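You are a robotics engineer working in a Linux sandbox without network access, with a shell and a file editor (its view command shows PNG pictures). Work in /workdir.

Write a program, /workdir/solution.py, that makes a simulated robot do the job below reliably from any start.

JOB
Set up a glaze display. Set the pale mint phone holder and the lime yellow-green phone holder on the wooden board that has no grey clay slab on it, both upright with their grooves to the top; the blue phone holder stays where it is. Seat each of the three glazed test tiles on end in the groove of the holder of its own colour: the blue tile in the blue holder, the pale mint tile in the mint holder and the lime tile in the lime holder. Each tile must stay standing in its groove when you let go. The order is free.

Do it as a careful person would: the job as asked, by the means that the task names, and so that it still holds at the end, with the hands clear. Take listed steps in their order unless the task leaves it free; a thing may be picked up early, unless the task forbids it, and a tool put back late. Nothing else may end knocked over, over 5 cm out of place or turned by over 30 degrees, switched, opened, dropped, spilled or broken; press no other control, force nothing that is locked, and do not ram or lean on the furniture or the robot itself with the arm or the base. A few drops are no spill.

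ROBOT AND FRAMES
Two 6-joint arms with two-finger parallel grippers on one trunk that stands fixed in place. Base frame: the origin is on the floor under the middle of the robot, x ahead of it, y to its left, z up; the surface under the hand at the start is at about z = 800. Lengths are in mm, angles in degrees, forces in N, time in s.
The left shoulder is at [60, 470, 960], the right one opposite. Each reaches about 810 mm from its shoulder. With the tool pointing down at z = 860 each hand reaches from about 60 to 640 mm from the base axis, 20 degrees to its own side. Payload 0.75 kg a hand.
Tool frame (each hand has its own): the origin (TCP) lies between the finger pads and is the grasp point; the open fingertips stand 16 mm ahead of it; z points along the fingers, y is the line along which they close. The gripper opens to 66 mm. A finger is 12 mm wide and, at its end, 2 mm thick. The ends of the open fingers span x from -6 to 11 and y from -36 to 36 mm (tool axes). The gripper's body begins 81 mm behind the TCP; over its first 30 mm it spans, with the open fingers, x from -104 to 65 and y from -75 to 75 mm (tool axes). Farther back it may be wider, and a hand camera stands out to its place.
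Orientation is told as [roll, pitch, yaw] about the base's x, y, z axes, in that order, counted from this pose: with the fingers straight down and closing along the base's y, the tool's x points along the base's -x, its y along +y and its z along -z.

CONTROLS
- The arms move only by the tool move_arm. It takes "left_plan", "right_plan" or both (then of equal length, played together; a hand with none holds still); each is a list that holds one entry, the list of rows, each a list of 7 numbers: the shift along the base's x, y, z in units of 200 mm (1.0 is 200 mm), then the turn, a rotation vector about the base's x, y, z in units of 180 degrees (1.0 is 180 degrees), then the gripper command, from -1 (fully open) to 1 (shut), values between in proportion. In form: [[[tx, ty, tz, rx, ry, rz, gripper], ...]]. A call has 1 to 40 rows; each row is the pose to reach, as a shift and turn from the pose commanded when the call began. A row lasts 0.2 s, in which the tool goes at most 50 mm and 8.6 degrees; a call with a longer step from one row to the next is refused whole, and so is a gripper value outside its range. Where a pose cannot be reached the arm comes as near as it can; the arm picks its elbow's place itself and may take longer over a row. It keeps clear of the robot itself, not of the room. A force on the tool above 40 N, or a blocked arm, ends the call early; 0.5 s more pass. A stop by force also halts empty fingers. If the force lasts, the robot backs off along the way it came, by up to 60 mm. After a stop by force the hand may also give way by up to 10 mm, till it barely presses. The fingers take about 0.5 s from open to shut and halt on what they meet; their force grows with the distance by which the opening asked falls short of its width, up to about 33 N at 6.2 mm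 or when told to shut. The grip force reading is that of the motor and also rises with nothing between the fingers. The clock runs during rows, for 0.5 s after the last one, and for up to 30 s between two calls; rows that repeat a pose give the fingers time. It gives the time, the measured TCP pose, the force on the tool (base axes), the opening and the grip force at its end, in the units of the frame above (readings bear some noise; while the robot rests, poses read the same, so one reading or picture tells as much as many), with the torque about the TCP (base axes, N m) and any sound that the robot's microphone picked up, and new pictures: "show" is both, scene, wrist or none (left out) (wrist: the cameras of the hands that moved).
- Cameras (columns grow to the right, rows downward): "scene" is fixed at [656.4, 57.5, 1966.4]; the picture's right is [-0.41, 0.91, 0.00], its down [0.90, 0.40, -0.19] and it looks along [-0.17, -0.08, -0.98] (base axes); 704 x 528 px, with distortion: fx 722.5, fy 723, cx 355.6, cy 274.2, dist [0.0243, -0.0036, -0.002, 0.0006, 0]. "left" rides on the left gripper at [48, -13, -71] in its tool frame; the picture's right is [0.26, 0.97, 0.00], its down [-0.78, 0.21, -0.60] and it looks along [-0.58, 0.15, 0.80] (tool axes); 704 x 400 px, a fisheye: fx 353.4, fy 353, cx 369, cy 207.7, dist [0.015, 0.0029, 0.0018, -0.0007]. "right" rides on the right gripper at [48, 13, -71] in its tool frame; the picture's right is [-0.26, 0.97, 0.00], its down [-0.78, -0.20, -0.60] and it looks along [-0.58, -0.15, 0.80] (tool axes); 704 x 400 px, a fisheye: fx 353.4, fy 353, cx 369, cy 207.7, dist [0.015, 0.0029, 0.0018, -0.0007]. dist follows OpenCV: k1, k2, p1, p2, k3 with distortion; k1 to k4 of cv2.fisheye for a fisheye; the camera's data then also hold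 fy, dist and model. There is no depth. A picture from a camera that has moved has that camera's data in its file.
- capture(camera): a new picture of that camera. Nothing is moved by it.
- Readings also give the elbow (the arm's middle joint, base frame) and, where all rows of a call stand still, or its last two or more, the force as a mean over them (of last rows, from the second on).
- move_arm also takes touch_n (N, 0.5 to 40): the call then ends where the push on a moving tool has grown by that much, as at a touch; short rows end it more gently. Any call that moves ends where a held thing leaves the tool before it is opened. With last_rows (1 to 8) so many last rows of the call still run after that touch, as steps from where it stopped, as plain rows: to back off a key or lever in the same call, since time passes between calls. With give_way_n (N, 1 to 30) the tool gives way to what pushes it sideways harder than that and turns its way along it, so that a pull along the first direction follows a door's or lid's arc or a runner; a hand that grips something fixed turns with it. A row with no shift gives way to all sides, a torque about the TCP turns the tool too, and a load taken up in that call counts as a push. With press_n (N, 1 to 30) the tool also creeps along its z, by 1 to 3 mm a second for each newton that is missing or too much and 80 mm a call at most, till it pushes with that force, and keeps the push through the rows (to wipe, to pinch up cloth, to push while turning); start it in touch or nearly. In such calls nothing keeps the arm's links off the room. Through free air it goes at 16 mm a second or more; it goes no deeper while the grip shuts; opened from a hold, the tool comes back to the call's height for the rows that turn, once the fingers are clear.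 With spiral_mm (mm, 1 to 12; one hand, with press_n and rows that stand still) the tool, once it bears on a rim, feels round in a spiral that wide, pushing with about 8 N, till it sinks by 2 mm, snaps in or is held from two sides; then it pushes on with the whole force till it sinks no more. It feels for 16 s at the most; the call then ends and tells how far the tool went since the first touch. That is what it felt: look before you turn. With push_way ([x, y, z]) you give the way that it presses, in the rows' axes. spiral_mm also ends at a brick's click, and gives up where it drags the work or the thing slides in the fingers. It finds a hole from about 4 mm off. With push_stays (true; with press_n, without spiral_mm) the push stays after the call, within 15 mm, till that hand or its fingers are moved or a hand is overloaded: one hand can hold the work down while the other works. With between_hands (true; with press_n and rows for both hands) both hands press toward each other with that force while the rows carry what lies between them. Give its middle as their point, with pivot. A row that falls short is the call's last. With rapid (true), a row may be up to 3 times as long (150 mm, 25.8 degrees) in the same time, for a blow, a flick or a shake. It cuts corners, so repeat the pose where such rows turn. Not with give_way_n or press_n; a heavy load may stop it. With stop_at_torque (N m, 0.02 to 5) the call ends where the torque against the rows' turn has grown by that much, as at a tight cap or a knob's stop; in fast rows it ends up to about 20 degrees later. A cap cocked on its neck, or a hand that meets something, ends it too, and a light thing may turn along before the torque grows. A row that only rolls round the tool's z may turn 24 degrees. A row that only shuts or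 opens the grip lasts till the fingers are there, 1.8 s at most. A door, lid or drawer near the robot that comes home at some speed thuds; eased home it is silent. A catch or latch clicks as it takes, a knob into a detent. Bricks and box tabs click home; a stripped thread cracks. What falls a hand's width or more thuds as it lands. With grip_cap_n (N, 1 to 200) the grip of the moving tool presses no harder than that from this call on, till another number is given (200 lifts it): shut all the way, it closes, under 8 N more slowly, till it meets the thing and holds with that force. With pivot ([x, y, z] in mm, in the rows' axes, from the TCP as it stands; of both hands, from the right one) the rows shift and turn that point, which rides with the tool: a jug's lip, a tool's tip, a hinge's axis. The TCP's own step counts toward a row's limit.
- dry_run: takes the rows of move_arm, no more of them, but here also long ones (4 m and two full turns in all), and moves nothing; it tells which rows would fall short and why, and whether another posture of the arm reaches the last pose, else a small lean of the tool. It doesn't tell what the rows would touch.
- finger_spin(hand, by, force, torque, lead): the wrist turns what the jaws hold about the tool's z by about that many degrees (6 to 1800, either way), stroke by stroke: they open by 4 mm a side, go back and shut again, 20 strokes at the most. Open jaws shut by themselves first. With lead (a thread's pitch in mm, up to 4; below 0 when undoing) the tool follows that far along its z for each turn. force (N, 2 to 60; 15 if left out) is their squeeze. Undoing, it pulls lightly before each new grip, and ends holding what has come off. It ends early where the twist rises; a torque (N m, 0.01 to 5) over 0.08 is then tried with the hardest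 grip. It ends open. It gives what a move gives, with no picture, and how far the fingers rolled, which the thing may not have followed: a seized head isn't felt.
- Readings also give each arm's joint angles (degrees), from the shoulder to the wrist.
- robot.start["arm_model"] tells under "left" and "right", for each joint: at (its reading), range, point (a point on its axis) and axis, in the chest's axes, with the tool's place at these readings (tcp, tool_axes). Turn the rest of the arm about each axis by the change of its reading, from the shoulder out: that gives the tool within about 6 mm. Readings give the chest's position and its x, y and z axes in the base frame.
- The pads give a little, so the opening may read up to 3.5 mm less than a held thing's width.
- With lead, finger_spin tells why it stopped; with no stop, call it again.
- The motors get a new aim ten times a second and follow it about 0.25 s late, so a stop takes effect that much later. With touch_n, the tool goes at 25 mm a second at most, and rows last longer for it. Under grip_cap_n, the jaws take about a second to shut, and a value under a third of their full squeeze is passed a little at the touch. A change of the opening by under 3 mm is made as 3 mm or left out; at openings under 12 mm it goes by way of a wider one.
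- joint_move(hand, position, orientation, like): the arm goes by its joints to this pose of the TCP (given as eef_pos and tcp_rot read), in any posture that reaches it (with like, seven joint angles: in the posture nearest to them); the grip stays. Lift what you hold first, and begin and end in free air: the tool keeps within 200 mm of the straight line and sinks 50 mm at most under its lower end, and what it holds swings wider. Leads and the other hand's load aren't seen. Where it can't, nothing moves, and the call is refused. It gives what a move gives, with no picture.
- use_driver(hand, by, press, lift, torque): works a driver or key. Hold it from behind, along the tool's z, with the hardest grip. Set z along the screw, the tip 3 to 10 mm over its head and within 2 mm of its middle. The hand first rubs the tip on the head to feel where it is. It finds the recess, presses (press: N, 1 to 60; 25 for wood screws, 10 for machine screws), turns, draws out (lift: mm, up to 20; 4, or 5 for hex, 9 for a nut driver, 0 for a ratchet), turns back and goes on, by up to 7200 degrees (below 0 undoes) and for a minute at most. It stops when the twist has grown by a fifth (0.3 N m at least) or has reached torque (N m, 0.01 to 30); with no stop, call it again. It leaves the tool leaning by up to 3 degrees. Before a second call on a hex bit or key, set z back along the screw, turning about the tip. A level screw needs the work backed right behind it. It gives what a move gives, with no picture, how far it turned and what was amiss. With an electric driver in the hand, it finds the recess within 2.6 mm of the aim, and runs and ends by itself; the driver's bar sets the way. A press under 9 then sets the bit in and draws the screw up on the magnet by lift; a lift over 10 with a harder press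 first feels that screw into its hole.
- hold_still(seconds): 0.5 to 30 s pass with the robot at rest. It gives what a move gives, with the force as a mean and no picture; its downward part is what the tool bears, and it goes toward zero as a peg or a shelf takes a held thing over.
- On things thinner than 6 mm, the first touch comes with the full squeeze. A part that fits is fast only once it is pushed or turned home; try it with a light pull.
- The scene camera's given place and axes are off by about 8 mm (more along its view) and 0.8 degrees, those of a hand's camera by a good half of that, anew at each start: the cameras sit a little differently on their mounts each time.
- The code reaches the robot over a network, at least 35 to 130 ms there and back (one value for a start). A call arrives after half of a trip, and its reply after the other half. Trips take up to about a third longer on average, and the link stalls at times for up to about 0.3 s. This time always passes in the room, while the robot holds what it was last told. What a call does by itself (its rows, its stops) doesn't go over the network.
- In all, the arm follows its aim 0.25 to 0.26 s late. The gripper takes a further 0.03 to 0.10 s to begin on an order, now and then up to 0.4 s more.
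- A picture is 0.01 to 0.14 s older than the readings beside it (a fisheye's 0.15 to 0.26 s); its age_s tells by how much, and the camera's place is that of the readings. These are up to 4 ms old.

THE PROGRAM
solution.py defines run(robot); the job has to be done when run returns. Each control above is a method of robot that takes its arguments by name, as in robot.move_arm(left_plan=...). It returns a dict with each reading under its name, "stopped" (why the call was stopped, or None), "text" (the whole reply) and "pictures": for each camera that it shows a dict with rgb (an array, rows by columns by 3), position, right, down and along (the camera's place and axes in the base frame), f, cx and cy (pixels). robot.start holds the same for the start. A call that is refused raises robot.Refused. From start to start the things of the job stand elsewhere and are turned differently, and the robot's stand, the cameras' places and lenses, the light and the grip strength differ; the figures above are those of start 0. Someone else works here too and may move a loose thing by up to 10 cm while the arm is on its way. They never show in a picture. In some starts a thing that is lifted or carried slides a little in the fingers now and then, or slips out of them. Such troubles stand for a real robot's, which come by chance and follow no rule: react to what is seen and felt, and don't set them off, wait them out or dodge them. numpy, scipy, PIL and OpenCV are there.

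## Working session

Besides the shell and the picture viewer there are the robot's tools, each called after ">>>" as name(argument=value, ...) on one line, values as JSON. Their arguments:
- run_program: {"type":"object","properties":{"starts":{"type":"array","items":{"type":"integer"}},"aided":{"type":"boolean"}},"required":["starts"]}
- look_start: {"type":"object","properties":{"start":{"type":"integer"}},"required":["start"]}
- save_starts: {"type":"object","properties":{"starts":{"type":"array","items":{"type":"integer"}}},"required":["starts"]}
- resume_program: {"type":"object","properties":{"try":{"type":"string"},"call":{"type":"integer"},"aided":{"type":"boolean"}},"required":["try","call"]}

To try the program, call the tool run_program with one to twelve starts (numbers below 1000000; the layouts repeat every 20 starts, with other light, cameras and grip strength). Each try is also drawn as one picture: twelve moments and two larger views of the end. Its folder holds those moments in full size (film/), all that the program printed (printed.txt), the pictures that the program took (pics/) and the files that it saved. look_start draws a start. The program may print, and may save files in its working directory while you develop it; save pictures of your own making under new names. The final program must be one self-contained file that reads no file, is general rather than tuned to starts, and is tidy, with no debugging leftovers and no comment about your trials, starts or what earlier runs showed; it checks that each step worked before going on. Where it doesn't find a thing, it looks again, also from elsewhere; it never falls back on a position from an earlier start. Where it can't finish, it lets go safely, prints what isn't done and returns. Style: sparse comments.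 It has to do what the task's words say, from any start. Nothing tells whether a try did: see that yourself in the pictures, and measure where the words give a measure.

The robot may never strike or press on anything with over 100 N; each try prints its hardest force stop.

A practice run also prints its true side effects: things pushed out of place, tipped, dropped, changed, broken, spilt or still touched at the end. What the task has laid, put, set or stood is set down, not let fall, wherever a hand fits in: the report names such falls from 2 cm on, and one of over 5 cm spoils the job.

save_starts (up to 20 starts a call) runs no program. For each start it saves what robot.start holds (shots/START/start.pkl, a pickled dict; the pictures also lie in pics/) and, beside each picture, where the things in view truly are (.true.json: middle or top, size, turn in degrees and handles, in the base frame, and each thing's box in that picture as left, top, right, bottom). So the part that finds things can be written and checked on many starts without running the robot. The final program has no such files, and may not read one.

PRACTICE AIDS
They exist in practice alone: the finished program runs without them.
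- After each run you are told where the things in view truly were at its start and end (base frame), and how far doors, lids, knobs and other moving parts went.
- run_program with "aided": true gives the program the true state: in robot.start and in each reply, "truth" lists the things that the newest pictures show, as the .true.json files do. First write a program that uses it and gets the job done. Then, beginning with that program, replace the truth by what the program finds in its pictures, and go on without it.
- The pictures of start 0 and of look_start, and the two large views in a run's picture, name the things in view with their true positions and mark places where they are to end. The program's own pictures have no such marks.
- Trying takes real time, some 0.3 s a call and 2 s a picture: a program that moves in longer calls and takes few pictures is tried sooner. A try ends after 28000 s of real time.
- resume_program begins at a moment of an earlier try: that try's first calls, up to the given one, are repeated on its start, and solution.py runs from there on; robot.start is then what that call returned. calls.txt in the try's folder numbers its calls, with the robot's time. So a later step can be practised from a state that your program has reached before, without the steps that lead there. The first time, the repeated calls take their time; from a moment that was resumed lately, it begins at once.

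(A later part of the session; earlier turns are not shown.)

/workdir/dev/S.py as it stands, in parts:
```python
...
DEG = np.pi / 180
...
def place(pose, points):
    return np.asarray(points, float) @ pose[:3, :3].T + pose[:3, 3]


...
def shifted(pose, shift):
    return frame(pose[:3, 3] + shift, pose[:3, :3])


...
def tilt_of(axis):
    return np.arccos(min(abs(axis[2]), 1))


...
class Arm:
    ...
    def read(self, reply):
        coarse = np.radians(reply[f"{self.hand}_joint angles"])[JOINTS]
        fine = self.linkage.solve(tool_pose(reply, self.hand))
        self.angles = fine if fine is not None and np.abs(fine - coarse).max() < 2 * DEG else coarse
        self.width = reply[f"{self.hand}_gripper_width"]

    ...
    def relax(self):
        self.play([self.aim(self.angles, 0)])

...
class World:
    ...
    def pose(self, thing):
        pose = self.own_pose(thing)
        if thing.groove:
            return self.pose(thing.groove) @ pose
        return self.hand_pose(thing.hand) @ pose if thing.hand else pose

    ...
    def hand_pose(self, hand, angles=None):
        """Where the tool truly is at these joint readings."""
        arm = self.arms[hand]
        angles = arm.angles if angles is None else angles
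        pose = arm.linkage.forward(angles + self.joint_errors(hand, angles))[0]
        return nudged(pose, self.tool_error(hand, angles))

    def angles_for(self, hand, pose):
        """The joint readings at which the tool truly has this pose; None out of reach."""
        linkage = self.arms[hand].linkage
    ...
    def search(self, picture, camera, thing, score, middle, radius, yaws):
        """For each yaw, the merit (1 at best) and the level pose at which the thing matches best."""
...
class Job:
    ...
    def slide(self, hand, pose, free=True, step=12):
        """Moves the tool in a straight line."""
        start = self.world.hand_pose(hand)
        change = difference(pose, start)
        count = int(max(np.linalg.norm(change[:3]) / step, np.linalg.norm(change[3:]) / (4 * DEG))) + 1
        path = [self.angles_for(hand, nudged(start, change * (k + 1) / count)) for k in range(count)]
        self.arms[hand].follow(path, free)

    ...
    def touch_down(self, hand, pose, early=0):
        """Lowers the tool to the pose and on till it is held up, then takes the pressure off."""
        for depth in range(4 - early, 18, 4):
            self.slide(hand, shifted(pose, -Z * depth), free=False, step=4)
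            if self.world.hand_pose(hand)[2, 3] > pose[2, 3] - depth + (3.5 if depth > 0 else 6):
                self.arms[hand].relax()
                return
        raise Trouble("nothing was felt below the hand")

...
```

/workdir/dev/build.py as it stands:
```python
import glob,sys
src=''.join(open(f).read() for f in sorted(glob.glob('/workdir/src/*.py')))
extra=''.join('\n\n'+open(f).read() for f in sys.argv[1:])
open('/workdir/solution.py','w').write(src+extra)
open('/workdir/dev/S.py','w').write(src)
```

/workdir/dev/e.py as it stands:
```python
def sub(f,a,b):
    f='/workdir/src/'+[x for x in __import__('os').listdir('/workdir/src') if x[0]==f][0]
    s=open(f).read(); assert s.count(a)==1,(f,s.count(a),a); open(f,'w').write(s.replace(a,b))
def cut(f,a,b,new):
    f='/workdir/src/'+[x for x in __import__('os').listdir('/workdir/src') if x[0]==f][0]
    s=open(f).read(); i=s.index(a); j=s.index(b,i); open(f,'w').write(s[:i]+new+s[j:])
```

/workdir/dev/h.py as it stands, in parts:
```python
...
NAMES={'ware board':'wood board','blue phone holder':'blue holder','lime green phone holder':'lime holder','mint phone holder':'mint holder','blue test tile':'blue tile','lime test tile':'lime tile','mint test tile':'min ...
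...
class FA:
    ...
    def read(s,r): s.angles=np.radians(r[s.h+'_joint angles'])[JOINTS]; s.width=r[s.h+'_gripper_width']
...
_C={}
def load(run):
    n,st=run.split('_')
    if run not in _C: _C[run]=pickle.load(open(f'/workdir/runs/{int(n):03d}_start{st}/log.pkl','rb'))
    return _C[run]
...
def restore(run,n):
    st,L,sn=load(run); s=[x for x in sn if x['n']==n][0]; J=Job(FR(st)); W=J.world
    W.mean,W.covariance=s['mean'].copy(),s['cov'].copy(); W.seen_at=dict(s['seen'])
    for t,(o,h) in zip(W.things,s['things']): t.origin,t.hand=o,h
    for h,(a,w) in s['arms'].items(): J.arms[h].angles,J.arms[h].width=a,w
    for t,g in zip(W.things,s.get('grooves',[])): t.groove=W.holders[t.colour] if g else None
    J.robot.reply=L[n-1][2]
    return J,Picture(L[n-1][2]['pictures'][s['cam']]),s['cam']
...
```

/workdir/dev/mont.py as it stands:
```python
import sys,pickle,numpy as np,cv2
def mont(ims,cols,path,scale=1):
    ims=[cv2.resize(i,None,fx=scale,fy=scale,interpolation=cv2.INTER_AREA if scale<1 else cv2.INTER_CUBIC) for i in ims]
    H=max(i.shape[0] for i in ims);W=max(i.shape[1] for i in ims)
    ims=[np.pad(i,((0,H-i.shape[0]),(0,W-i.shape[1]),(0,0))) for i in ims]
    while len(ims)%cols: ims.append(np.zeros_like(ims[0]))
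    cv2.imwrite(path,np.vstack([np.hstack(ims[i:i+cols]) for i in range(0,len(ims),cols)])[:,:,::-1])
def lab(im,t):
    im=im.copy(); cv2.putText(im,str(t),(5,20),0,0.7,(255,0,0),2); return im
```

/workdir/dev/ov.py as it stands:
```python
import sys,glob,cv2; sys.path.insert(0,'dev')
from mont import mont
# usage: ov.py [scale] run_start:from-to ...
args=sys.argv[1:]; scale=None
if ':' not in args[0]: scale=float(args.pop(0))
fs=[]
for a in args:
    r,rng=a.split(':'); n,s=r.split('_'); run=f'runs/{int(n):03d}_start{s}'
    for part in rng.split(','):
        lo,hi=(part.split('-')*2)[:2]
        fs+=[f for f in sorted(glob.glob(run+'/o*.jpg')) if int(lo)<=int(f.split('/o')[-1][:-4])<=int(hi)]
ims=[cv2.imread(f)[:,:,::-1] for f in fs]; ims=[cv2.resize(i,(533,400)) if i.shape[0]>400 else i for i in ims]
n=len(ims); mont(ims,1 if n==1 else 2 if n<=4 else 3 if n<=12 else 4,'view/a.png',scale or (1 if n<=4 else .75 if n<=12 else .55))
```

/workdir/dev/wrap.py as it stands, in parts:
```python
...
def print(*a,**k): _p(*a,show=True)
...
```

>>> run_program(starts=[31,42,46,55,58,43,41,40], aided=true)

```text
start 31: the program ran to its end; ended at 480 s after 238 calls; force stops 0; side effects: none; picture: runs/027_start31/film.png
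truly, at the start (base frame, mm): mint phone holder middle [632.0, 260.0, 820.0], turned 32.0 degrees; ware board top [500.0, 0.0, 812.0], turned -90.0 degrees; lime green phone holder middle [526.0, -358.0, 820.0], turned 164.0 degrees; blue test tile middle [280.0, -196.0, 803.0], turned -125.0 degrees; blue phone holder groove top [500.0, 0.0, 817.0], turned -90.0 degrees; mint test tile middle [355.0, 376.0, 803.0], turned -166.0 degrees; mint phone holder groove top [639.0, 264.0, 806.0], turned 32.0 degrees; lime test tile middle [319.0, -316.0, 803.0], turned -89.0 degrees; lime green phone holder groove top [519.0, -356.0, 805.0], turned 164.0 degrees; needle tool middle [400.0, 784.0, 805.0], turned -90.0 degrees; blue phone holder middle [500.0, 5.0, 830.0], turned -90.0 degrees; ware board middle [500.0, 0.0, 806.0], turned -90.0 degrees; clay lump middle [587.0, 798.0, 821.0]; clay slab middle [570.0, 530.0, 815.0]; slab board middle [615.0, 530.0, 806.0], turned -90.0 degrees; slab guide stick middle [680.0, 522.0, 815.0], turned -90.0 degrees
truly, at the end (base frame, mm): mint phone holder middle [445.0, 95.0, 832.0], turned 90.0 degrees; ware board top [500.0, 0.0, 812.0], turned -90.0 degrees; lime green phone holder middle [443.0, -98.0, 832.0], turned -180.0 degrees; blue test tile middle [502.0, 4.0, 855.0], turned -100.0 degrees; blue phone holder groove top [500.0, 0.0, 817.0], turned -90.0 degrees; mint test tile middle [446.0, 99.0, 856.0], turned -90.0 degrees; mint phone holder groove top [445.0, 104.0, 818.0], turned 90.0 degrees; lime test tile middle [442.0, -95.0, 855.0], turned 1.0 degrees; lime green phone holder groove top [436.0, -98.0, 817.0], turned -180.0 degrees; bisque phone holder middle [550.0, -499.0, 818.0], turned -10.0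 degrees; clay slab middle [570.0, 530.0, 815.0]; kiln power switch middle [567.0, -895.0, 961.0], turned to -12.0 degrees (shut -12.0, open 12.0); phone charging pad middle [630.0, -665.0, 805.0], turned -90.0 degrees; slab board middle [615.0, 530.0, 806.0], turned -90.0 degrees; slab guide stick middle [680.0, 522.0, 815.0], turned -90.0 degrees
truly, parts that move: banding wheel turns from 0 (shut) to 360 (open) degrees: 0 at the start, 0 to 0 on the way, 0 at the end; kiln power switch turns from -12 (shut) to 12 (open) degrees: -12 at the start, -12 to -12 on the way, -12 at the end
== lay blue tile call 81
  [194] judge mint tile lean 32 at [-4.6  0. ] true [31]
== straighten mint tile call 197
The display is set up.
cpu 38 calls 238 final tilts [('blue', 90), ('mint', 90), ('lime', 86)]

start 42: the program ran to its end; ended at 563 s after 271 calls; force stops 0; side effects: none; picture: runs/027_start42/film.png
truly, at the start (base frame, mm): mint phone holder middle [579.0, 225.0, 820.0], turned -84.0 degrees; ware board top [500.0, 0.0, 812.0], turned -90.0 degrees; lime green phone holder middle [526.0, -364.0, 820.0], turned -146.0 degrees; blue test tile middle [298.0, -98.0, 803.0], turned -179.0 degrees; blue phone holder groove top [500.0, 0.0, 817.0], turned -90.0 degrees; mint test tile middle [299.0, 122.0, 803.0], turned 94.0 degrees; mint phone holder groove top [580.0, 217.0, 806.0], turned -84.0 degrees; lime test tile middle [260.0, -316.0, 803.0], turned -92.0 degrees; lime green phone holder groove top [520.0, -368.0, 805.0], turned -146.0 degrees; needle tool middle [400.0, 784.0, 805.0], turned -90.0 degrees; clay lump middle [587.0, 798.0, 821.0]; clay slab middle [570.0, 530.0, 815.0]; slab board middle [615.0, 530.0,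 806.0], turned -90.0 degrees; slab guide stick middle [680.0, 522.0, 815.0], turned -90.0 degrees; slab guide stick middle [708.0, 530.0, 815.0], turned -91.0 degrees; wooden pottery rib middle [680.0, 879.0, 802.0], turned -15.0 degrees
truly, at the end (base frame, mm): mint phone holder middle [441.0, 98.0, 832.0], turned -180.0 degrees; ware board top [500.0, 0.0, 812.0], turned -90.0 degrees; lime green phone holder middle [447.0, -94.0, 832.0], turned -179.0 degrees; blue test tile middle [501.0, 4.0, 855.0], turned -101.0 degrees; blue phone holder groove top [501.0, 1.0, 817.0], turned -90.0 degrees; mint test tile middle [436.0, 96.0, 856.0], turned 14.0 degrees; mint phone holder groove top [433.0, 98.0, 818.0], turned -180.0 degrees; lime test tile middle [443.0, -93.0, 855.0], turned -56.0 degrees; lime green phone holder groove top [440.0, -95.0, 817.0], turned -179.0 degrees; bisque phone holder middle [550.0, -499.0, 818.0], turned -10.0 degrees; clay slab middle [570.0, 530.0, 815.0]; kiln power switch middle [567.0, -895.0, 961.0], turned to -12.0 degrees (shut -12.0, open 12.0); clay lump middle [587.0, 798.0, 821.0]; slab board middle [615.0, 530.0, 806.0], turned -90.0 degrees; phone charging pad middle [630.0, -665.0, 805.0], turned -90.0 degrees; slab guide stick middle [680.0, 522.0, 815.0], turned -90.0 degrees
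truly, parts that move: banding wheel turns from 0 (shut) to 360 (open) degrees: 0 at the start, 0 to 0 on the way, 0 at the end; kiln door latch turns from 0 (shut) to 90 (open) degrees: -0 at the start, -0 to -0 on the way, -0 at the end; kiln power switch turns from -12 (shut) to 12 (open) degrees: -12 at the start, -12 to -12 on the way, -12 at the end
[81] the right arm stopped: stopped in row 19 (right hand): the held thing left the tool; the commanded pose is now the 
== sweep blue tile call 85
[157] the right arm stopped: stopped in row 6 (right hand): the held thing left the tool; the commanded pose is now the 
== lay lime tile call 171
The display is set up.
cpu 38 calls 271 final tilts [('blue', 90), ('mint', 90), ('lime', 90)]

start 46: the program ran to its end; ended at 446 s after 214 calls; force stops 2, the hardest at 44 N; side effects: none; picture: runs/027_start46/film.png
truly, at the start (base frame, mm): mint phone holder middle [551.0, 263.0, 820.0], turned 67.0 degrees; ware board top [500.0, 0.0, 812.0], turned -90.0 degrees; lime green phone holder middle [496.0, -328.0, 820.0], turned -77.0 degrees; blue test tile middle [269.0, -123.0, 803.0], turned 121.0 degrees; blue phone holder groove top [500.0, 0.0, 817.0], turned -90.0 degrees; mint test tile middle [377.0, 345.0, 803.0], turned 82.0 degrees; mint phone holder groove top [554.0, 271.0, 806.0], turned 67.0 degrees; lime test tile middle [350.0, -333.0, 803.0], turned 70.0 degrees; lime green phone holder groove top [498.0, -335.0, 805.0], turned -77.0 degrees; blue phone holder middle [500.0, 5.0, 830.0], turned -90.0 degrees; ware board middle [500.0, 0.0, 806.0], turned -90.0 degrees
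truly, at the end (base frame, mm): mint phone holder middle [445.0, 95.0, 832.0], turned -179.0 degrees; ware board top [500.0, 0.0, 812.0], turned -90.0 degrees; lime green phone holder middle [447.0, -98.0, 832.0], turned -179.0 degrees; blue test tile middle [502.0, 4.0, 855.0], turned 80.0 degrees; blue phone holder groove top [500.0, 0.0, 817.0], turned -90.0 degrees; mint test tile middle [439.0, 93.0, 856.0], turned -175.0 degrees; mint phone holder groove top [437.0, 95.0, 818.0], turned -179.0 degrees; lime test tile middle [445.0, -95.0, 855.0], turned -92.0 degrees; lime green phone holder groove top [440.0, -98.0, 817.0], turned -179.0 degrees; needle tool middle [400.0, 784.0, 805.0], turned -90.0 degrees; bisque phone holder middle [550.0, -499.0, 818.0], turned -10.0 degrees; clay slab middle [570.0, 530.0, 815.0]; kiln power switch middle [567.0, -895.0, 961.0], turned to -12.0 degrees (shut -12.0, open 12.0); phone charging pad middle [630.0, -665.0, 805.0], turned -90.0 degrees; slab board middle [615.0, 530.0, 806.0], turned -90.0 degrees; slab guide stick middle [680.0, 522.0, 815.0], turned -90.0 degrees
truly, parts that move: banding wheel turns from 0 (shut) to 360 (open) degrees: 0 at the start, 0 to 0 on the way, 0 at the end; kiln power switch turns from -12 (shut) to 12 (open) degrees: -12 at the start, -12 to -12 on the way, -12 at the end
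[108] the right arm stopped: stopped in row 7 (right hand): the force on the tool passed its limit at 44 N (the readings
[119] the right arm stopped: stopped in row 6 (right hand): the force on the tool passed its limit at 41 N (the readings
The display is set up.
cpu 31 calls 214 final tilts [('blue', 90), ('mint', 90), ('lime', 90)]

start 55: the program ran to its end; ended at 412 s after 197 calls; force stops 0; side effects: none; picture: runs/027_start55/film.png
truly, at the start (base frame, mm): mint phone holder middle [499.0, 273.0, 820.0], turned -62.0 degrees; ware board top [500.0, 0.0, 812.0], turned -90.0 degrees; lime green phone holder middle [516.0, -280.0, 820.0], turned 11.0 degrees; blue test tile middle [296.0, 44.0, 803.0], turned 132.0 degrees; blue phone holder groove top [500.0, 0.0, 817.0], turned -90.0 degrees; mint test tile middle [300.0, 203.0, 803.0], turned 10.0 degrees; mint phone holder groove top [503.0, 266.0, 806.0], turned -62.0 degrees; lime test tile middle [393.0, -235.0, 803.0], turned -128.0 degrees; lime green phone holder groove top [523.0, -279.0, 805.0], turned 11.0 degrees; blue phone holder middle [500.0, 5.0, 830.0], turned -90.0 degrees; ware board middle [500.0, 0.0, 806.0], turned -90.0 degrees; banding wheel middle [690.0, -320.0, 854.0], turned to 0.0 degrees (shut 0.0, open 360.0)
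truly, at the end (base frame, mm): mint phone holder middle [444.0, 94.0, 832.0], turned 180.0 degrees; ware board top [500.0, 0.0, 812.0], turned -90.0 degrees; lime green phone holder middle [444.0, -99.0, 832.0], turned -180.0 degrees; blue test tile middle [501.0, 3.0, 855.0], turned 79.0 degrees; blue phone holder groove top [500.0, 0.0, 817.0], turned -90.0 degrees; mint test tile middle [439.0, 94.0, 856.0], turned 10.0 degrees; mint phone holder groove top [436.0, 95.0, 818.0], turned 180.0 degrees; lime test tile middle [441.0, -96.0, 855.0], turned 104.0 degrees; lime green phone holder groove top [437.0, -99.0, 817.0], turned -180.0 degrees; needle tool middle [400.0, 784.0, 805.0], turned -90.0 degrees; bisque phone holder middle [550.0, -499.0, 818.0], turned -10.0 degrees; clay slab middle [570.0, 530.0, 815.0]; kiln power switch middle [567.0, -895.0, 961.0], turned to -12.0 degrees (shut -12.0, open 12.0); clay lump middle [587.0, 798.0, 821.0]; slab board middle [615.0, 530.0, 806.0], turned -90.0 degrees; phone charging pad middle [630.0, -665.0, 805.0], turned -90.0 degrees
truly, parts that move: banding wheel turns from 0 (shut) to 360 (open) degrees: 0 at the start, 0 to 0 on the way, 0 at the end; kiln power switch turns from -12 (shut) to 12 (open) degrees: -12 at the start, -12 to -12 on the way, -12 at the end
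The display is set up.
cpu 30 calls 197 final tilts [('blue', 90), ('mint', 90), ('lime', 90)]

start 58: the program ran to its end; ended at 461 s after 219 calls; force stops 0; side effects: none; picture: runs/027_start58/film.png
truly, at the start (base frame, mm): mint phone holder middle [623.0, 272.0, 820.0], turned 122.0 degrees; ware board top [500.0, 0.0, 812.0], turned -90.0 degrees; lime green phone holder middle [525.0, -325.0, 820.0], turned 47.0 degrees; blue test tile middle [300.0, -18.0, 803.0], turned 87.0 degrees; blue phone holder groove top [500.0, 0.0, 817.0], turned -90.0 degrees; mint test tile middle [408.0, 290.0, 803.0], turned -147.0 degrees; mint phone holder groove top [619.0, 279.0, 806.0], turned 122.0 degrees; lime test tile middle [350.0, -205.0, 803.0], turned -36.0 degrees; lime green phone holder groove top [530.0, -320.0, 805.0], turned 47.0 degrees; blue phone holder middle [500.0, 5.0, 830.0], turned -90.0 degrees; ware board middle [500.0, 0.0, 806.0], turned -90.0 degrees; dark green phone holder middle [729.0, 86.0, 817.0], turned -93.0 degrees; banding wheel middle [690.0, -320.0, 854.0], turned to 0.0 degrees (shut 0.0, open 360.0); clay slab middle [570.0, 530.0, 815.0]
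truly, at the end (base frame, mm): mint phone holder middle [444.0, 97.0, 832.0], turned 90.0 degrees; lime green phone holder middle [447.0, -95.0, 832.0], turned -179.0 degrees; blue test tile middle [501.0, 5.0, 855.0], turned 81.0 degrees; blue phone holder groove top [500.0, 1.0, 817.0], turned -89.0 degrees; mint test tile middle [446.0, 103.0, 856.0], turned -132.0 degrees; mint phone holder groove top [444.0, 105.0, 818.0], turned 90.0 degrees; lime test tile middle [444.0, -93.0, 855.0], turned -85.0 degrees; lime green phone holder groove top [440.0, -95.0, 817.0], turned -179.0 degrees; bisque phone holder middle [550.0, -499.0, 818.0], turned -10.0 degrees; clay slab middle [570.0, 530.0, 815.0]; kiln power switch middle [567.0, -895.0, 961.0], turned to -12.0 degrees (shut -12.0, open 12.0); phone charging pad middle [630.0, -665.0, 805.0], turned -90.0 degrees; slab board middle [615.0, 530.0, 806.0], turned -90.0 degrees; kiln door latch middle [608.0, -841.0, 1198.0], turned to -0.0 degrees (shut 0.0, open 90.0); slab guide stick middle [680.0, 522.0, 815.0], turned -90.0 degrees
truly, parts that move: banding wheel turns from 0 (shut) to 360 (open) degrees: 0 at the start, 0 to 0 on the way, 0 at the end; kiln power switch turns from -12 (shut) to 12 (open) degrees: -12 at the start, -12 to -12 on the way, -12 at the end; kiln door latch turns from 0 (shut) to 90 (open) degrees: -0 at the start, -0 to -0 on the way, -0 at the end
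[116] the right arm stopped: stopped in row 10 (right hand): the held thing left the tool; the commanded pose is now the
[164] the left arm stopped: stopped in row 6 (left hand): the held thing left the tool; the commanded pose is now the me
The display is set up.
cpu 32 calls 219 final tilts [('blue', 90), ('mint', 90), ('lime', 90)]

start 43: the program ran to its end; ended at 475 s after 221 calls; force stops 0; side effects: none; picture: runs/027_start43/film.png
truly, at the start (base frame, mm): mint phone holder middle [529.0, 212.0, 820.0], turned 99.0 degrees; ware board top [500.0, 0.0, 812.0], turned -90.0 degrees; lime green phone holder middle [559.0, -253.0, 820.0], turned -93.0 degrees; blue test tile middle [332.0, -65.0, 803.0], turned 137.0 degrees; blue phone holder groove top [500.0, 0.0, 817.0], turned -90.0 degrees; mint test tile middle [363.0, 258.0, 803.0], turned 124.0 degrees; mint phone holder groove top [528.0, 220.0, 806.0], turned 99.0 degrees; lime test tile middle [422.0, -337.0, 803.0], turned -16.0 degrees; lime green phone holder groove top [559.0, -260.0, 805.0], turned -93.0 degrees; blue phone holder middle [500.0, 5.0, 830.0], turned -90.0 degrees; ware board middle [500.0, 0.0, 806.0], turned -90.0 degrees
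truly, at the end (base frame, mm): mint phone holder middle [443.0, 97.0, 832.0], turned 179.0 degrees; lime green phone holder middle [449.0, -94.0, 832.0], turned -179.0 degrees; blue test tile middle [501.0, 4.0, 855.0], turned -100.0 degrees; mint test tile middle [436.0, 95.0, 856.0], turned 0.0 degrees; mint phone holder groove top [434.0, 97.0, 818.0], turned 179.0 degrees; lime test tile middle [446.0, -90.0, 855.0], turned -79.0 degrees; lime green phone holder groove top [443.0, -94.0, 817.0], turned -179.0 degrees; bisque phone holder middle [550.0, -499.0, 818.0], turned -10.0 degrees; clay slab middle [570.0, 530.0, 815.0]; kiln power switch middle [567.0, -895.0, 961.0], turned to -12.0 degrees (shut -12.0, open 12.0); phone charging pad middle [630.0, -665.0, 805.0], turned -90.0 degrees; slab board middle [615.0, 530.0, 806.0], turned -90.0 degrees; slab guide stick middle [680.0, 522.0, 815.0], turned -90.0 degrees
truly, parts that move: banding wheel turns from 0 (shut) to 360 (open) degrees: 0 at the start, 0 to 0 on the way, 0 at the end; kiln power switch turns from -12 (shut) to 12 (open) degrees: -12 at the start, -12 to -12 on the way, -12 at the end; kiln door latch turns from 0 (shut) to 90 (open) degrees: -0 at the start, -0 to -0 on the way, -0 at the end
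[56] the right arm stopped: stopped in row 9 (right hand): the held thing left the tool; the commanded pose is now the m
[94] the right arm stopped: stopped in row 7 (right hand): the held thing left the tool; the commanded pose is now the m
The display is set up.
cpu 35 calls 221 final tilts [('blue', 90), ('mint', 90), ('lime', 90)]

start 41: the program ran to its end; ended at 655 s after 316 calls; force stops 1, the hardest at 41 N; side effects: none; picture: runs/027_start41/film.png
truly, at the start (base frame, mm): mint phone holder middle [606.0, 252.0, 820.0], turned 103.0 degrees; ware board top [500.0, 0.0, 812.0], turned -90.0 degrees; lime green phone holder middle [525.0, -280.0, 820.0], turned 92.0 degrees; blue test tile middle [328.0, -46.0, 803.0], turned 7.0 degrees; blue phone holder groove top [500.0, 0.0, 817.0], turned -90.0 degrees; mint test tile middle [411.0, 238.0, 803.0], turned -92.0 degrees; mint phone holder groove top [604.0, 260.0, 806.0], turned 103.0 degrees; lime test tile middle [265.0, -241.0, 803.0], turned 83.0 degrees; lime green phone holder groove top [525.0, -273.0, 805.0], turned 92.0 degrees; needle tool middle [400.0, 784.0, 805.0], turned -90.0 degrees; blue phone holder middle [500.0, 5.0, 830.0], turned -90.0 degrees; ware board middle [500.0, 0.0, 806.0], turned -90.0 degrees; clay lump middle [587.0, 798.0, 821.0]; clay slab middle [570.0, 530.0, 815.0]; slab board middle [615.0, 530.0, 806.0], turned -90.0 degrees; banding wheel middle [690.0, -320.0, 854.0], turned to 0.0 degrees (shut 0.0, open 360.0)
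truly, at the end (base frame, mm): mint phone holder middle [447.0, 95.0, 832.0], turned 91.0 degrees; ware board top [500.0, 0.0, 812.0], turned -90.0 degrees; lime green phone holder middle [443.0, -98.0, 832.0], turned -180.0 degrees; blue test tile middle [502.0, 4.0, 855.0], turned 80.0 degrees; blue phone holder groove top [500.0, 0.0, 817.0], turned -90.0 degrees; mint test tile middle [448.0, 101.0, 856.0], turned 50.0 degrees; mint phone holder groove top [447.0, 104.0, 818.0], turned 91.0 degrees; lime test tile middle [441.0, -94.0, 855.0], turned -179.0 degrees; needle tool middle [400.0, 784.0, 805.0], turned -90.0 degrees; bisque phone holder middle [550.0, -499.0, 818.0], turned -10.0 degrees; clay slab middle [570.0, 530.0, 815.0]; kiln power switch middle [567.0, -895.0, 961.0], turned to -12.0 degrees (shut -12.0, open 12.0); slab board middle [615.0, 530.0, 806.0], turned -90.0 degrees; phone charging pad middle [630.0, -665.0, 805.0], turned -90.0 degrees; kiln door latch middle [608.0, -841.0, 1198.0], turned to -0.0 degrees (shut 0.0, open 90.0); slab guide stick middle [680.0, 522.0, 815.0], turned -90.0 degrees
truly, parts that move: banding wheel turns from 0 (shut) to 360 (open) degrees: 0 at the start, 0 to 0 on the way, 0 at the end; kiln power switch turns from -12 (shut) to 12 (open) degrees: -12 at the start, -12 to -12 on the way, -12 at the end; kiln door latch turns from 0 (shut) to 90 (open) degrees: -0 at the start, -0 to -0 on the way, -0 at the end
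[83] the right arm stopped: stopped in row 6 (right hand): the held thing left the tool; the commanded pose is now the m
[96] the right arm stopped: stopped in row 6 (right hand): the held thing left the tool; the commanded pose is now the m
  [131] judge blue tile lean 26 at [-8.5  0. ] true [28]
== straighten blue tile call 134
[172] the lime tile is not where it should be
[182] the right arm stopped: stopped in row 8 (right hand): the force on the tool passed its limit at 41 N (the readings
  [219] judge lime tile lean 32 at [-5.1 -2. ] true [28]
== straighten lime tile call 222
[262] the left arm stopped: stopped in row 6 (left hand): the held thing left the tool; the commanded pose is now the me
The display is set up.
cpu 43 calls 316 final tilts [('blue', 90), ('mint', 90), ('lime', 90)]

start 40: the program ran to its end; ended at 447 s after 219 calls; force stops 0; side effects: none; picture: runs/027_start40/film.png
truly, at the start (base frame, mm): mint phone holder middle [634.0, 205.0, 820.0], turned -51.0 degrees; ware board top [500.0, -50.0, 812.0], turned -90.0 degrees; lime green phone holder middle [551.0, -261.0, 820.0], turned 107.0 degrees; blue test tile middle [260.0, -51.0, 803.0], turned 119.0 degrees; blue phone holder groove top [500.0, -50.0, 817.0], turned -90.0 degrees; mint test tile middle [304.0, 70.0, 803.0], turned 67.0 degrees; mint phone holder groove top [639.0, 199.0, 806.0], turned -51.0 degrees; lime test tile middle [463.0, -389.0, 803.0], turned -171.0 degrees; lime green phone holder groove top [549.0, -254.0, 805.0], turned 107.0 degrees; needle tool middle [400.0, 734.0, 805.0], turned -90.0 degrees; clay lump middle [587.0, 748.0, 821.0]; blue phone holder middle [500.0, -45.0, 830.0], turned -90.0 degrees; clay slab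 middle [570.0, 480.0, 815.0]; ware board middle [500.0, -50.0, 806.0], turned -90.0 degrees; slab board middle [615.0, 480.0, 806.0], turned -90.0 degrees; wooden pottery rib middle [680.0, 829.0, 802.0], turned -15.0 degrees
truly, at the end (base frame, mm): mint phone holder middle [446.0, 48.0, 832.0], turned -179.0 degrees; lime green phone holder middle [443.0, -148.0, 832.0], turned 180.0 degrees; blue test tile middle [500.0, -47.0, 855.0], turned 79.0 degrees; blue phone holder groove top [500.0, -50.0, 817.0], turned -90.0 degrees; mint test tile middle [440.0, 47.0, 856.0], turned 17.0 degrees; mint phone holder groove top [438.0, 48.0, 818.0], turned -179.0 degrees; lime test tile middle [440.0, -147.0, 855.0], turned 102.0 degrees; lime green phone holder groove top [436.0, -148.0, 817.0], turned 180.0 degrees; bisque phone holder middle [550.0, -549.0, 818.0], turned -10.0 degrees; clay slab middle [570.0, 480.0, 815.0]; phone charging pad middle [630.0, -715.0, 805.0], turned -90.0 degrees; slab board middle [615.0, 480.0, 806.0], turned -90.0 degrees; kiln power switch middle [567.0, -945.0, 961.0], turned to -12.0 degrees (shut -12.0, open 12.0); damp clay phone holder middle [690.0, -551.0, 819.0], turned 10.0 degrees
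truly, parts that move: kiln power switch turns from -12 (shut) to 12 (open) degrees: -12 at the start, -12 to -12 on the way, -12 at the end; banding wheel turns from 0 (shut) to 360 (open) degrees: 0 at the start, 0 to 0 on the way, 0 at the end; kiln door latch turns from 0 (shut) to 90 (open) degrees: -0 at the start, -0 to -0 on the way, -0 at the end
== lay lime tile call 117
The display is set up.
cpu 36 calls 219 final tilts [('blue', 90), ('mint', 90), ('lime', 90)]
```

```bash
cd /workdir && f(){ awk -v a=$2 -v b=$3 '{ if (match($0,/\[[0-9]+\]/)) { n=substr($0,RSTART+1,RLENGTH-2)+0 } if (n>=a && n<=b) print }' runs/$1/log.txt | grep -v "choose\|fit scene" | cut -c1-190; }; f 027_start46 103 121; echo; f 027_start41 176 183; echo; f 027_start42 79 88 | grep -v "holder  "
```

```text
  [104] r t=213.4 n=25  miss [-1.1  1.1 -0.6] [-0.   0.3 -0.2] q [ -11.   -5.  144.   52.   46. -119.] F [1.1, 0.7, -2.6] w 65.9
  [105] fit right wb:0.33 lh:0.97 mh:0.70 lt:0.97 wob [-2.5 -5.5  0.8  0.1 -0.2 -0.1]
       lime tile  [ 346.  -344.9  803.4] yaw 69.9 tilt 0.1 z0 799.8 | err [ -4.  -11.9   0.4] yaw 70.0 tilt 0 z0 800.0 
   plan lime tile right cost -0.00 tool z [0.19, 0.52, -0.83] goal [ 446.5 -104.8  854.6]
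  [106] r t=216.4 n=6  miss [-4.2 -1.4 -1. ] [0.2 0.3 0.1] q [   2.    6.  144.   67.   35. -125.] F [-6.6, -0.5, -1.0] w 65.9
  [107] fit right wb:0.25 lh:0.89 mh:0.42 lt:0.99 wob [-2.  -5.2  0.6  0.1 -0.2  0.1]
       lime tile  [ 345.6 -345.6  803.3] yaw 69.8 tilt 0.2 z0 799.7 | err [ -4.4 -12.6   0.3] yaw 70.0 tilt 0 z0 800.0 
   !! 108 stopped in row 7 (right hand): the force on the tool passed its limit at 44 N (the readings are from after the stop); the commanded pose is now the measured one
[108] the right arm stopped: stopped in row 7 (right hand): the force on the tool passed its limit at 44 N (the readings are from after the stop); the commanded pose is now the measured one
== recover call 108
  [109] r t=221.1 n=5  miss [ 1.2 -1.7  0.8] [-0.3 -0.1  0.1] q [  -5.   -2.  144.   56.   42. -118.] F [0.2, 0.7, 1.7] w 65.9
  [111] r t=228.2 n=26 PRESS miss [ 0.7  0.9 -3.2] [0.4 0.4 0.2] q [-35. -12. 113.   0.  79.  -0.] F [-4.7, 5.4, -2.8] w 65.9
== survey call 112
== seat_tile lime tile call 113
   plan lime tile right cost 1.00 tool z [0.19, 0.52, -0.83] goal [ 444.7 -105.5  855. ]
  [115] r t=236.6 n=25  miss [1.6 2.1 0.5] [-0.  -0.1 -0. ] q [ -10.   -4.  144.   52.   45. -119.] F [4.0, 0.3, -3.1] w 65.9
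  [116] fit right wb:0.33 lh:0.97 mh:0.43 lt:0.98 wob [-2.  -3.7  0.7  0.  -0.1  0.1]
       lime tile  [ 346.6 -343.2  803.4] yaw 69.9 tilt 0.1 z0 799.8 | err [ -3.4 -10.2   0.4] yaw 70.0 tilt 0 z0 800.0 
   plan lime tile right cost 0.00 tool z [0.19, 0.52, -0.83] goal [ 445.3 -105.3  855.1]
  [117] r t=239.7 n=6  miss [-4.4 -0.8 -2.3] [-0.   0.4  0.2] q [   2.    6.  144.   67.   34. -125.] F [-6.3, 0.8, -3.7] w 65.9
  [118] fit right wb:0.25 lh:0.90 mh:0.35 lt:1.00 wob [-1.6 -3.9 -0.   0.  -0.2  0.1]
       lime tile  [ 346.5 -344.1  803.4] yaw 70.0 tilt 0.2 z0 799.7 | err [ -3.5 -11.1   0.4] yaw 70.0 tilt 0 z0 800.0 
   !! 119 stopped in row 6 (right hand): the force on the tool passed its limit at 41 N (the readings are from after the stop); the commanded pose is now the measured one
[119] the right arm stopped: stopped in row 6 (right hand): the force on the tool passed its limit at 41 N (the readings are from after the stop); the commanded pose is now the measured one
== recover call 119
  [120] r t=244.1 n=5  miss [-0.4 -0.4  0.1] [-0.1 -0.3  0.1] q [  -5.   -2.  144.   57.   41. -119.] F [-4.5, 2.7, 0.9] w 65.9

== seat_tile lime tile call 176
   plan lime tile right cost 1.02 tool z [0.07, 0.55, -0.83] goal [435.2 -99.  854.8]
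  [178] r t=375.4 n=26  miss [-0.5 -0.3  0.3] [ 0.   0.  -0.1] q [  -5.   -6.  146.   49.   49. -123.] F [-3.7, 1.6, 1.2] w 66.0
  [179] fit right wb:0.08 lh:1.00 mh:0.46 lt:1.00 mt:0.46 wob [-0.4 -5.2  0.6  0.1 -0.  -0.1]
       lime tile  [ 301.5 -302.9  803.4] yaw 82.8 tilt 0.1 z0 799.8 | err [-6.5 -3.9  0.4] yaw 82.0 tilt 0 z0 800.0 
   plan lime tile right cost 0.04 tool z [0.07, 0.55, -0.83] goal [435.5 -97.9 854.9]
  [180] r t=378.6 n=7  miss [ 1.  -0.7 -0.3] [-0.1 -0.  -0.1] q [  10.    4.  146.   64.   36. -127.] F [-1.7, -0.5, -1.5] w 66.0
  [181] fit right bh:0.04 lh:1.00 mh:0.56 lt:1.00 mt:0.17 wob [-0.1 -5.1  0.4  0.1 -0.3  0. ]
       lime tile  [ 301.6 -303.9  803.4] yaw 82.9 tilt 0.2 z0 799.8 | err [-6.4 -4.9  0.4] yaw 82.0 tilt 0 z0 800.0 
   !! 182 stopped in row 8 (right hand): the force on the tool passed its limit at 41 N (the readings are from after the stop); the commanded pose is now the measured one
[182] the right arm stopped: stopped in row 8 (right hand): the force on the tool passed its limit at 41 N (the readings are from after the stop); the commanded pose is now the measured one
== recover call 182
  [183] r t=383.5 n=5  miss [-1.5 -0.5 -2.3] [-0.2  0.3  0. ] q [   3.   -3.  146.   55.   43. -122.] F [0.6, -2.2, -2.6] w 66.0

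  [79] r t=162.6 n=5  miss [-0.2 -1.9 -1.5] [-0.2 -0.  -0.2] q [ 73.  22. 113. -46.  45. 108.] F [0.5, -1.0, -3.2] w 48.8
  [80] fit right wb:0.08 lh:0.83 bt:0.94 lt:0.50 wob [ 0.1 -2.3 -0.   0.1  0.2  0.2]
       blue tile H [ 296.8 -108.2  825.4] yaw 1.5 tilt 0.5 z0 821.5 | err [-1.2 -8.2 -0.6] yaw -179.0 tilt 0 z0 823.0 own [-0.2 -0.  -0.3  0.2 -0.1 -0.4]
   !! 81 stopped in row 19 (right hand): the held thing left the tool; the commanded pose is now the measured one
[81] the right arm stopped: stopped in row 19 (right hand): the held thing left the tool; the commanded pose is now the measured one
== recover call 81
  [82] r t=170.7 n=5  miss [ 0.  -0.1 -1.8] [-0.3  0.2  0.1] q [36. 18. 91. 50. 55. 90.] F [2.5, 1.6, 0.0] w 0.0
  [83] r t=177.5 n=28 PRESS miss [-0.4  0.2 -6. ] [-0.3 -0.  -0.2] q [-35. -12. 114.  -0.  78.   0.] F [2.6, -0.4, 3.4] w 66.0
== survey call 84
== sweep blue tile call 85
  [88] r t=189.7 n=41  miss [-1.4  1.   0.3] [0.1 0.1 0.2] q [ 68.  33.  69. -55.  65. -91.] F [5.9, 15.3, 2.4] w 66.0
```

```bash
cd /workdir && python dev/ov.py 0.6 27_46:104-125 27_41:177-186
```

```text
(no output)
```

View /workdir/view/a.png

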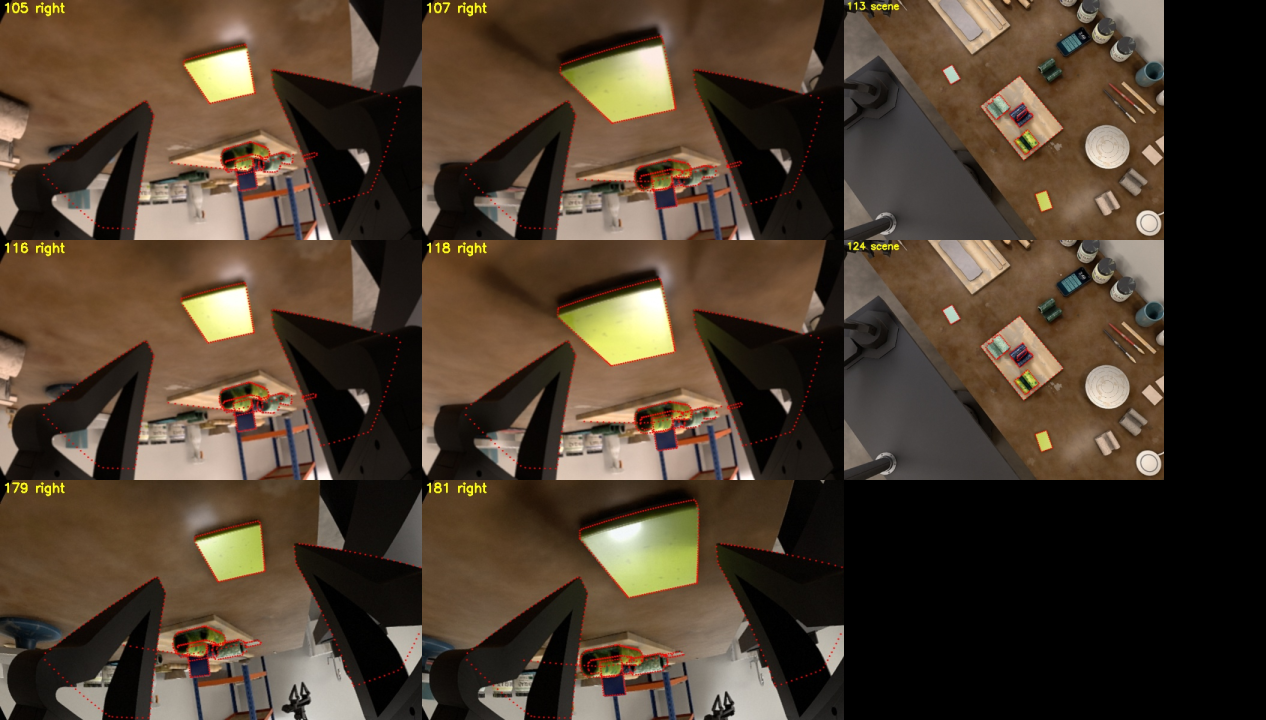

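```bash
cd /workdir && cat > dev/q6.py <<'E'
import re,glob,numpy as np
rows=[]
for f in sorted(glob.glob('runs/02[4-9]*/log.txt')+glob.glob('runs/03*/log.txt')):
    seq=[]
    for l in open(f):
        m=re.search(r'n=(\d+) PRESS miss \[(.*?)\].*q \[(.*?)\] F \[(.*?)\] w ([\d.]+)',l)
        if m and int(m[1])<12:
            seq.append((float(m[2].split()[2]),float(m[3].split()[2]),float(m[4].split(',')[2]),float(m[5])))
        elif seq and 'fit' in l or (seq and 'grip' in l):
            rows.append((seq[-1][1],len(seq),seq[-1][0],seq[-1][2],seq[-1][3],seq[0][0],seq[0][2])); seq=[]
R=np.array(rows); np.set_printoptions(precision=1,suppress=True)
for name,k in(('empty',R[:,4]>60),('held',R[:,4]<=60)):
  for lo,hi in((30,60),(60,80),(80,100),(100,115),(115,130),(130,140),(140,170)):
    x=R[k&(R[:,0]>=lo)&(R[:,0]<hi)]
    if len(x): print(name,lo,hi,len(x),'steps',x[:,1].mean().round(1),'lag',np.percentile(x[:,2],[10,50,90]),'Fz',np.percentile(x[:,3],[0,10,50,90,100]),'N/mm %.1f'%np.median(x[:,3]/x[:,2]))
E
python dev/q6.py
```

```text
empty 30 60 1 steps 1.0 lag [5.7 5.7 5.7] Fz [10.9 10.9 10.9 10.9 10.9] N/mm 1.9
empty 60 80 5 steps 1.0 lag [5.2 5.6 5.8] Fz [10.3 10.4 11.5 12.7 13.3] N/mm 2.1
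empty 80 100 7 steps 1.1 lag [5.3 5.6 6.1] Fz [10.3 11.9 13.9 16.  16.8] N/mm 2.5
empty 100 115 24 steps 1.0 lag [5.2 5.7 6.1] Fz [11.3 11.8 16.5 18.8 19.8] N/mm 2.8
empty 115 130 16 steps 1.0 lag [5.1 5.4 6.2] Fz [14.3 15.4 18.2 21.2 23.4] N/mm 3.2
empty 130 140 12 steps 1.0 lag [4.9 5.3 5.8] Fz [ 7.8 18.1 20.6 26.1 28.1] N/mm 4.1
empty 140 170 8 steps 1.0 lag [5.1 5.4 5.8] Fz [11.8 13.6 22.8 29.5 30.3] N/mm 4.5
held 30 60 7 steps 3.1 lag [3.6 5.6 6.1] Fz [ 2.   3.8  7.4 11.8 15.3] N/mm 1.4
held 60 80 53 steps 1.5 lag [3.6 5.7 7.1] Fz [ 4.2  5.9  9.4 13.8 17.5] N/mm 1.5
held 80 100 24 steps 1.7 lag [3.7 6.2 6.9] Fz [ 5.6  7.6  9.2 13.  18.4] N/mm 1.7
held 100 115 31 steps 1.5 lag [3.7 5.6 7.2] Fz [ 6.2  7.   8.5 15.1 17.8] N/mm 1.7
held 115 130 1 steps 1.0 lag [3.8 3.8 3.8] Fz [8.1 8.1 8.1 8.1 8.1] N/mm 2.1
held 130 140 1 steps 1.0 lag [4.6 4.6 4.6] Fz [21.1 21.1 21.1 21.1 21.1] N/mm 4.6
```

```bash
cd /workdir/dev && python - <<'E'
from e import *
sub('f','''        for depth in range(4 - early, 18, 4):
            self.slide(hand, shifted(pose, -Z * depth), free=False, step=4)
            if self.world.hand_pose(hand)[2, 3] > pose[2, 3] - depth + (3.5 if depth > 0 else 6):
                self.arms[hand].relax()
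''','''        arm = self.arms[hand]
        for depth in range(1 - early, 18, 3):
            self.slide(hand, shifted(pose, -Z * depth), free=False, step=4)
            lag = self.world.hand_pose(hand)[2, 3] - pose[2, 3] + depth
            if lag > (3.5 if depth > 1 else 6) or arm.force[2] > 15:
                arm.relax()
''')
sub('c','''        self.width = reply[f"{self.hand}_gripper_width"]''','''        self.width, self.force = reply[f"{self.hand}_gripper_width"], reply[f"{self.hand}_ft_force"]''')
E
cd /workdir && python dev/build.py dev/wrap.py && cat > dev/q7.py <<'E'
from h import *
import os,h
for d in sorted(glob.glob('runs/0*')):
    n=int(d.split('/')[1][:3])
    if n<int(sys.argv[1]) or not os.path.exists(d+'/log.txt') or 'left the tool' not in open(d+'/log.txt').read(): continue
    run=f"{n}_{d.split('start')[1]}"; st,L,sn=load(run)
    for i,(k,kw,o) in enumerate(L):
        if 'left the tool' in (o.get('stopped') or ''):
            s=[x for x in sn if x['n']<=i][-1]; J,_,_=restore(run,s['n']); W=J.world; hand='left' if 'left_plan' in kw else 'right'; t=J.load(hand)
            if t is None: print(run,i+1,'no load'); continue
            p0=W.pose(t); J.arms[hand].read(o); p=W.pose(t)
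            nxt=[x for _,_,q in L[i+1:i+9] if 'scene' in (q.get('pictures') or {}) for x in q.get('truth') or [] if NAMES.get(x['name'])==t.name][:1]
            print(run,i+1,t.name,o['stopped'][11:17],'of',len(kw[hand+'_plan'][0]),'foot %.0f tilt %.0f moved %.0f'%(place(p,t.points)[:,2].min()-800,tilt_of(p[:3,2])/DEG,np.linalg.norm((p-p0)[:2,3])),[(x['tilt'],(np.array(x['centre'])-p0[:3,3])[:2].round().tolist()) for x in nxt])
    h._C.clear()
E
python dev/q7.py 10
```

```text
12_6 27 no load
13_12 99 blue tile row 7  of 19 foot 37 tilt 18 moved 27 [(0, [19.0, -4.0])]
13_12 115 blue tile row 9  of 19 foot 43 tilt 22 moved 34 [(0, [25.0, -12.0])]
13_12 472 no load
13_12 570 mint tile row 6  of 19 foot 22 tilt 21 moved 40 [(0, [-14.0, -3.0])]
13_4 58 lime holder row 6  of 15 foot 42 tilt 2 moved 91 [(0, [-12.0, 23.0])]
13_5 74 no load
13_5 251 mint tile row 5  of 20 foot 34 tilt 11 moved 25 [(0, [5.0, 5.0])]
13_5 265 no load
24_13 148 mint tile row 11 of 16 foot 61 tilt 83 moved 90 [(0, [26.0, -78.0])]
24_15 33 mint holder row 6  of 17 foot 27 tilt 24 moved 69 [(0, [10.0, -56.0])]
24_16 52 no load
25_32 137 lime tile row 10 of 17 foot 38 tilt 25 moved 30 [(0, [-2.0, 10.0])]
27_41 83 blue tile row 6  of 18 foot 33 tilt 19 moved 26 [(0, [4.0, -4.0])]
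27_41 96 no load
27_41 262 mint tile row 6  of 18 foot 34 tilt 16 moved 17 [(0, [6.0, -11.0])]
27_42 81 blue tile row 19 of 19 foot 73 tilt 78 moved 103 [(0, [28.0, 84.0])]
27_42 157 no load
27_43 56 no load
27_43 94 no load
27_58 116 lime tile row 10 of 18 foot 39 tilt 26 moved 25 [(0, [10.0, 5.0])]
27_58 164 mint tile row 6  of 20 foot 33 tilt 21 moved 39 [(0, [-26.0, -14.0])]
```

```bash
cd /workdir && python dev/build.py && wc solution.py && awk 'length>120{print FILENAME": "FNR": "length}' solution.py; python - <<'E'
import ast,re,collections
s=open('/workdir/solution.py').read(); t=ast.parse(s)
names=[n.name for n in ast.walk(t) if isinstance(n,(ast.FunctionDef,ast.ClassDef))]+[x.id for n in t.body if isinstance(n,ast.Assign) for y in n.targets for x in ast.walk(y) if isinstance(x,ast.Name)]
names+=[n.attr for n in ast.walk(t) if isinstance(n,ast.Attribute) and isinstance(n.ctx,ast.Store)]
print([n for n in set(names) if len(re.findall(r'\b'+n+r'\b',s))<2])
for f in ast.walk(t):
    if isinstance(f,ast.FunctionDef):
        st={n.id for n in ast.walk(f) if isinstance(n,ast.Name) and isinstance(n.ctx,ast.Store)}|{a.arg for a in f.args.args}
        ld={n.id for n in ast.walk(f) if isinstance(n,ast.Name) and isinstance(n.ctx,ast.Load)}
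        if st-ld-{'_'}: print(f.name,st-ld-{'_'})
E
grep -n "#" solution.py | cut -c1-140
```

```text
 1623  9461 81431 solution.py
[]
marks {'self'}
holder_grips {'self'}
28:# Holders across their grooves: the rolls as (from x, to x, height), the floor's height, the length.
34:# Degrees at which a tile's foot is stopped when it slips while leaning on the big roll or the small one.
42:# ---------------------------------------------------------------- geometry
201:# ---------------------------------------------------------------- pictures
219:        # The brown table serves as the reference for brightness and colour cast.
378:        # The board's sides may be lit or dark, so only top edges with no side in view are used.
400:# ---------------------------------------------------------------- arms
422:        # With all joints at zero, forearm and hand point straight up.
555:# ---------------------------------------------------------------- what is where
721:        # Glaze mirrors the room when seen aslant, so a held tile is known by its edges alone.
759:            # Neighbouring points share their errors, so a thing counts as a limited number of them.
791:            # From afar, a groove or a gleam would cut a thing in two.
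831:        # Low in a groove, a tile is hidden by the rolls.
865:# ---------------------------------------------------------------- planning
930:        # What shows between the robot and the work is the table's edge and the floor.
1084:        # The finger under the tile does the pushing. The foot stays by the roll that has stopped it.
1162:# ---------------------------------------------------------------- the job
1179:    # ---- moving
1232:    # ---- looking
1368:    # ---- handling
1404:        # Shutting squares the thing up between the fingers.
1444:        # Beside the holder, the whole tile shows against other colours.
1468:        # It is looked at once more at the end, when it has had time to slip.
1496:        # The jaws part by steps, so that the tile's rocking dies down between them.
1555:    # ---- what is next
```

```bash
cd /workdir && python dev/build.py && wc -l solution.py && python -c "import ast;ast.parse(open('solution.py').read())" && ls && grep -n "wrap\|truth" solution.py | head
```

```text
1623 solution.py
dev
pics
runs
shots
solution.py
src
src_v1
src_v2
src_v3
src_v4
start0
view
```

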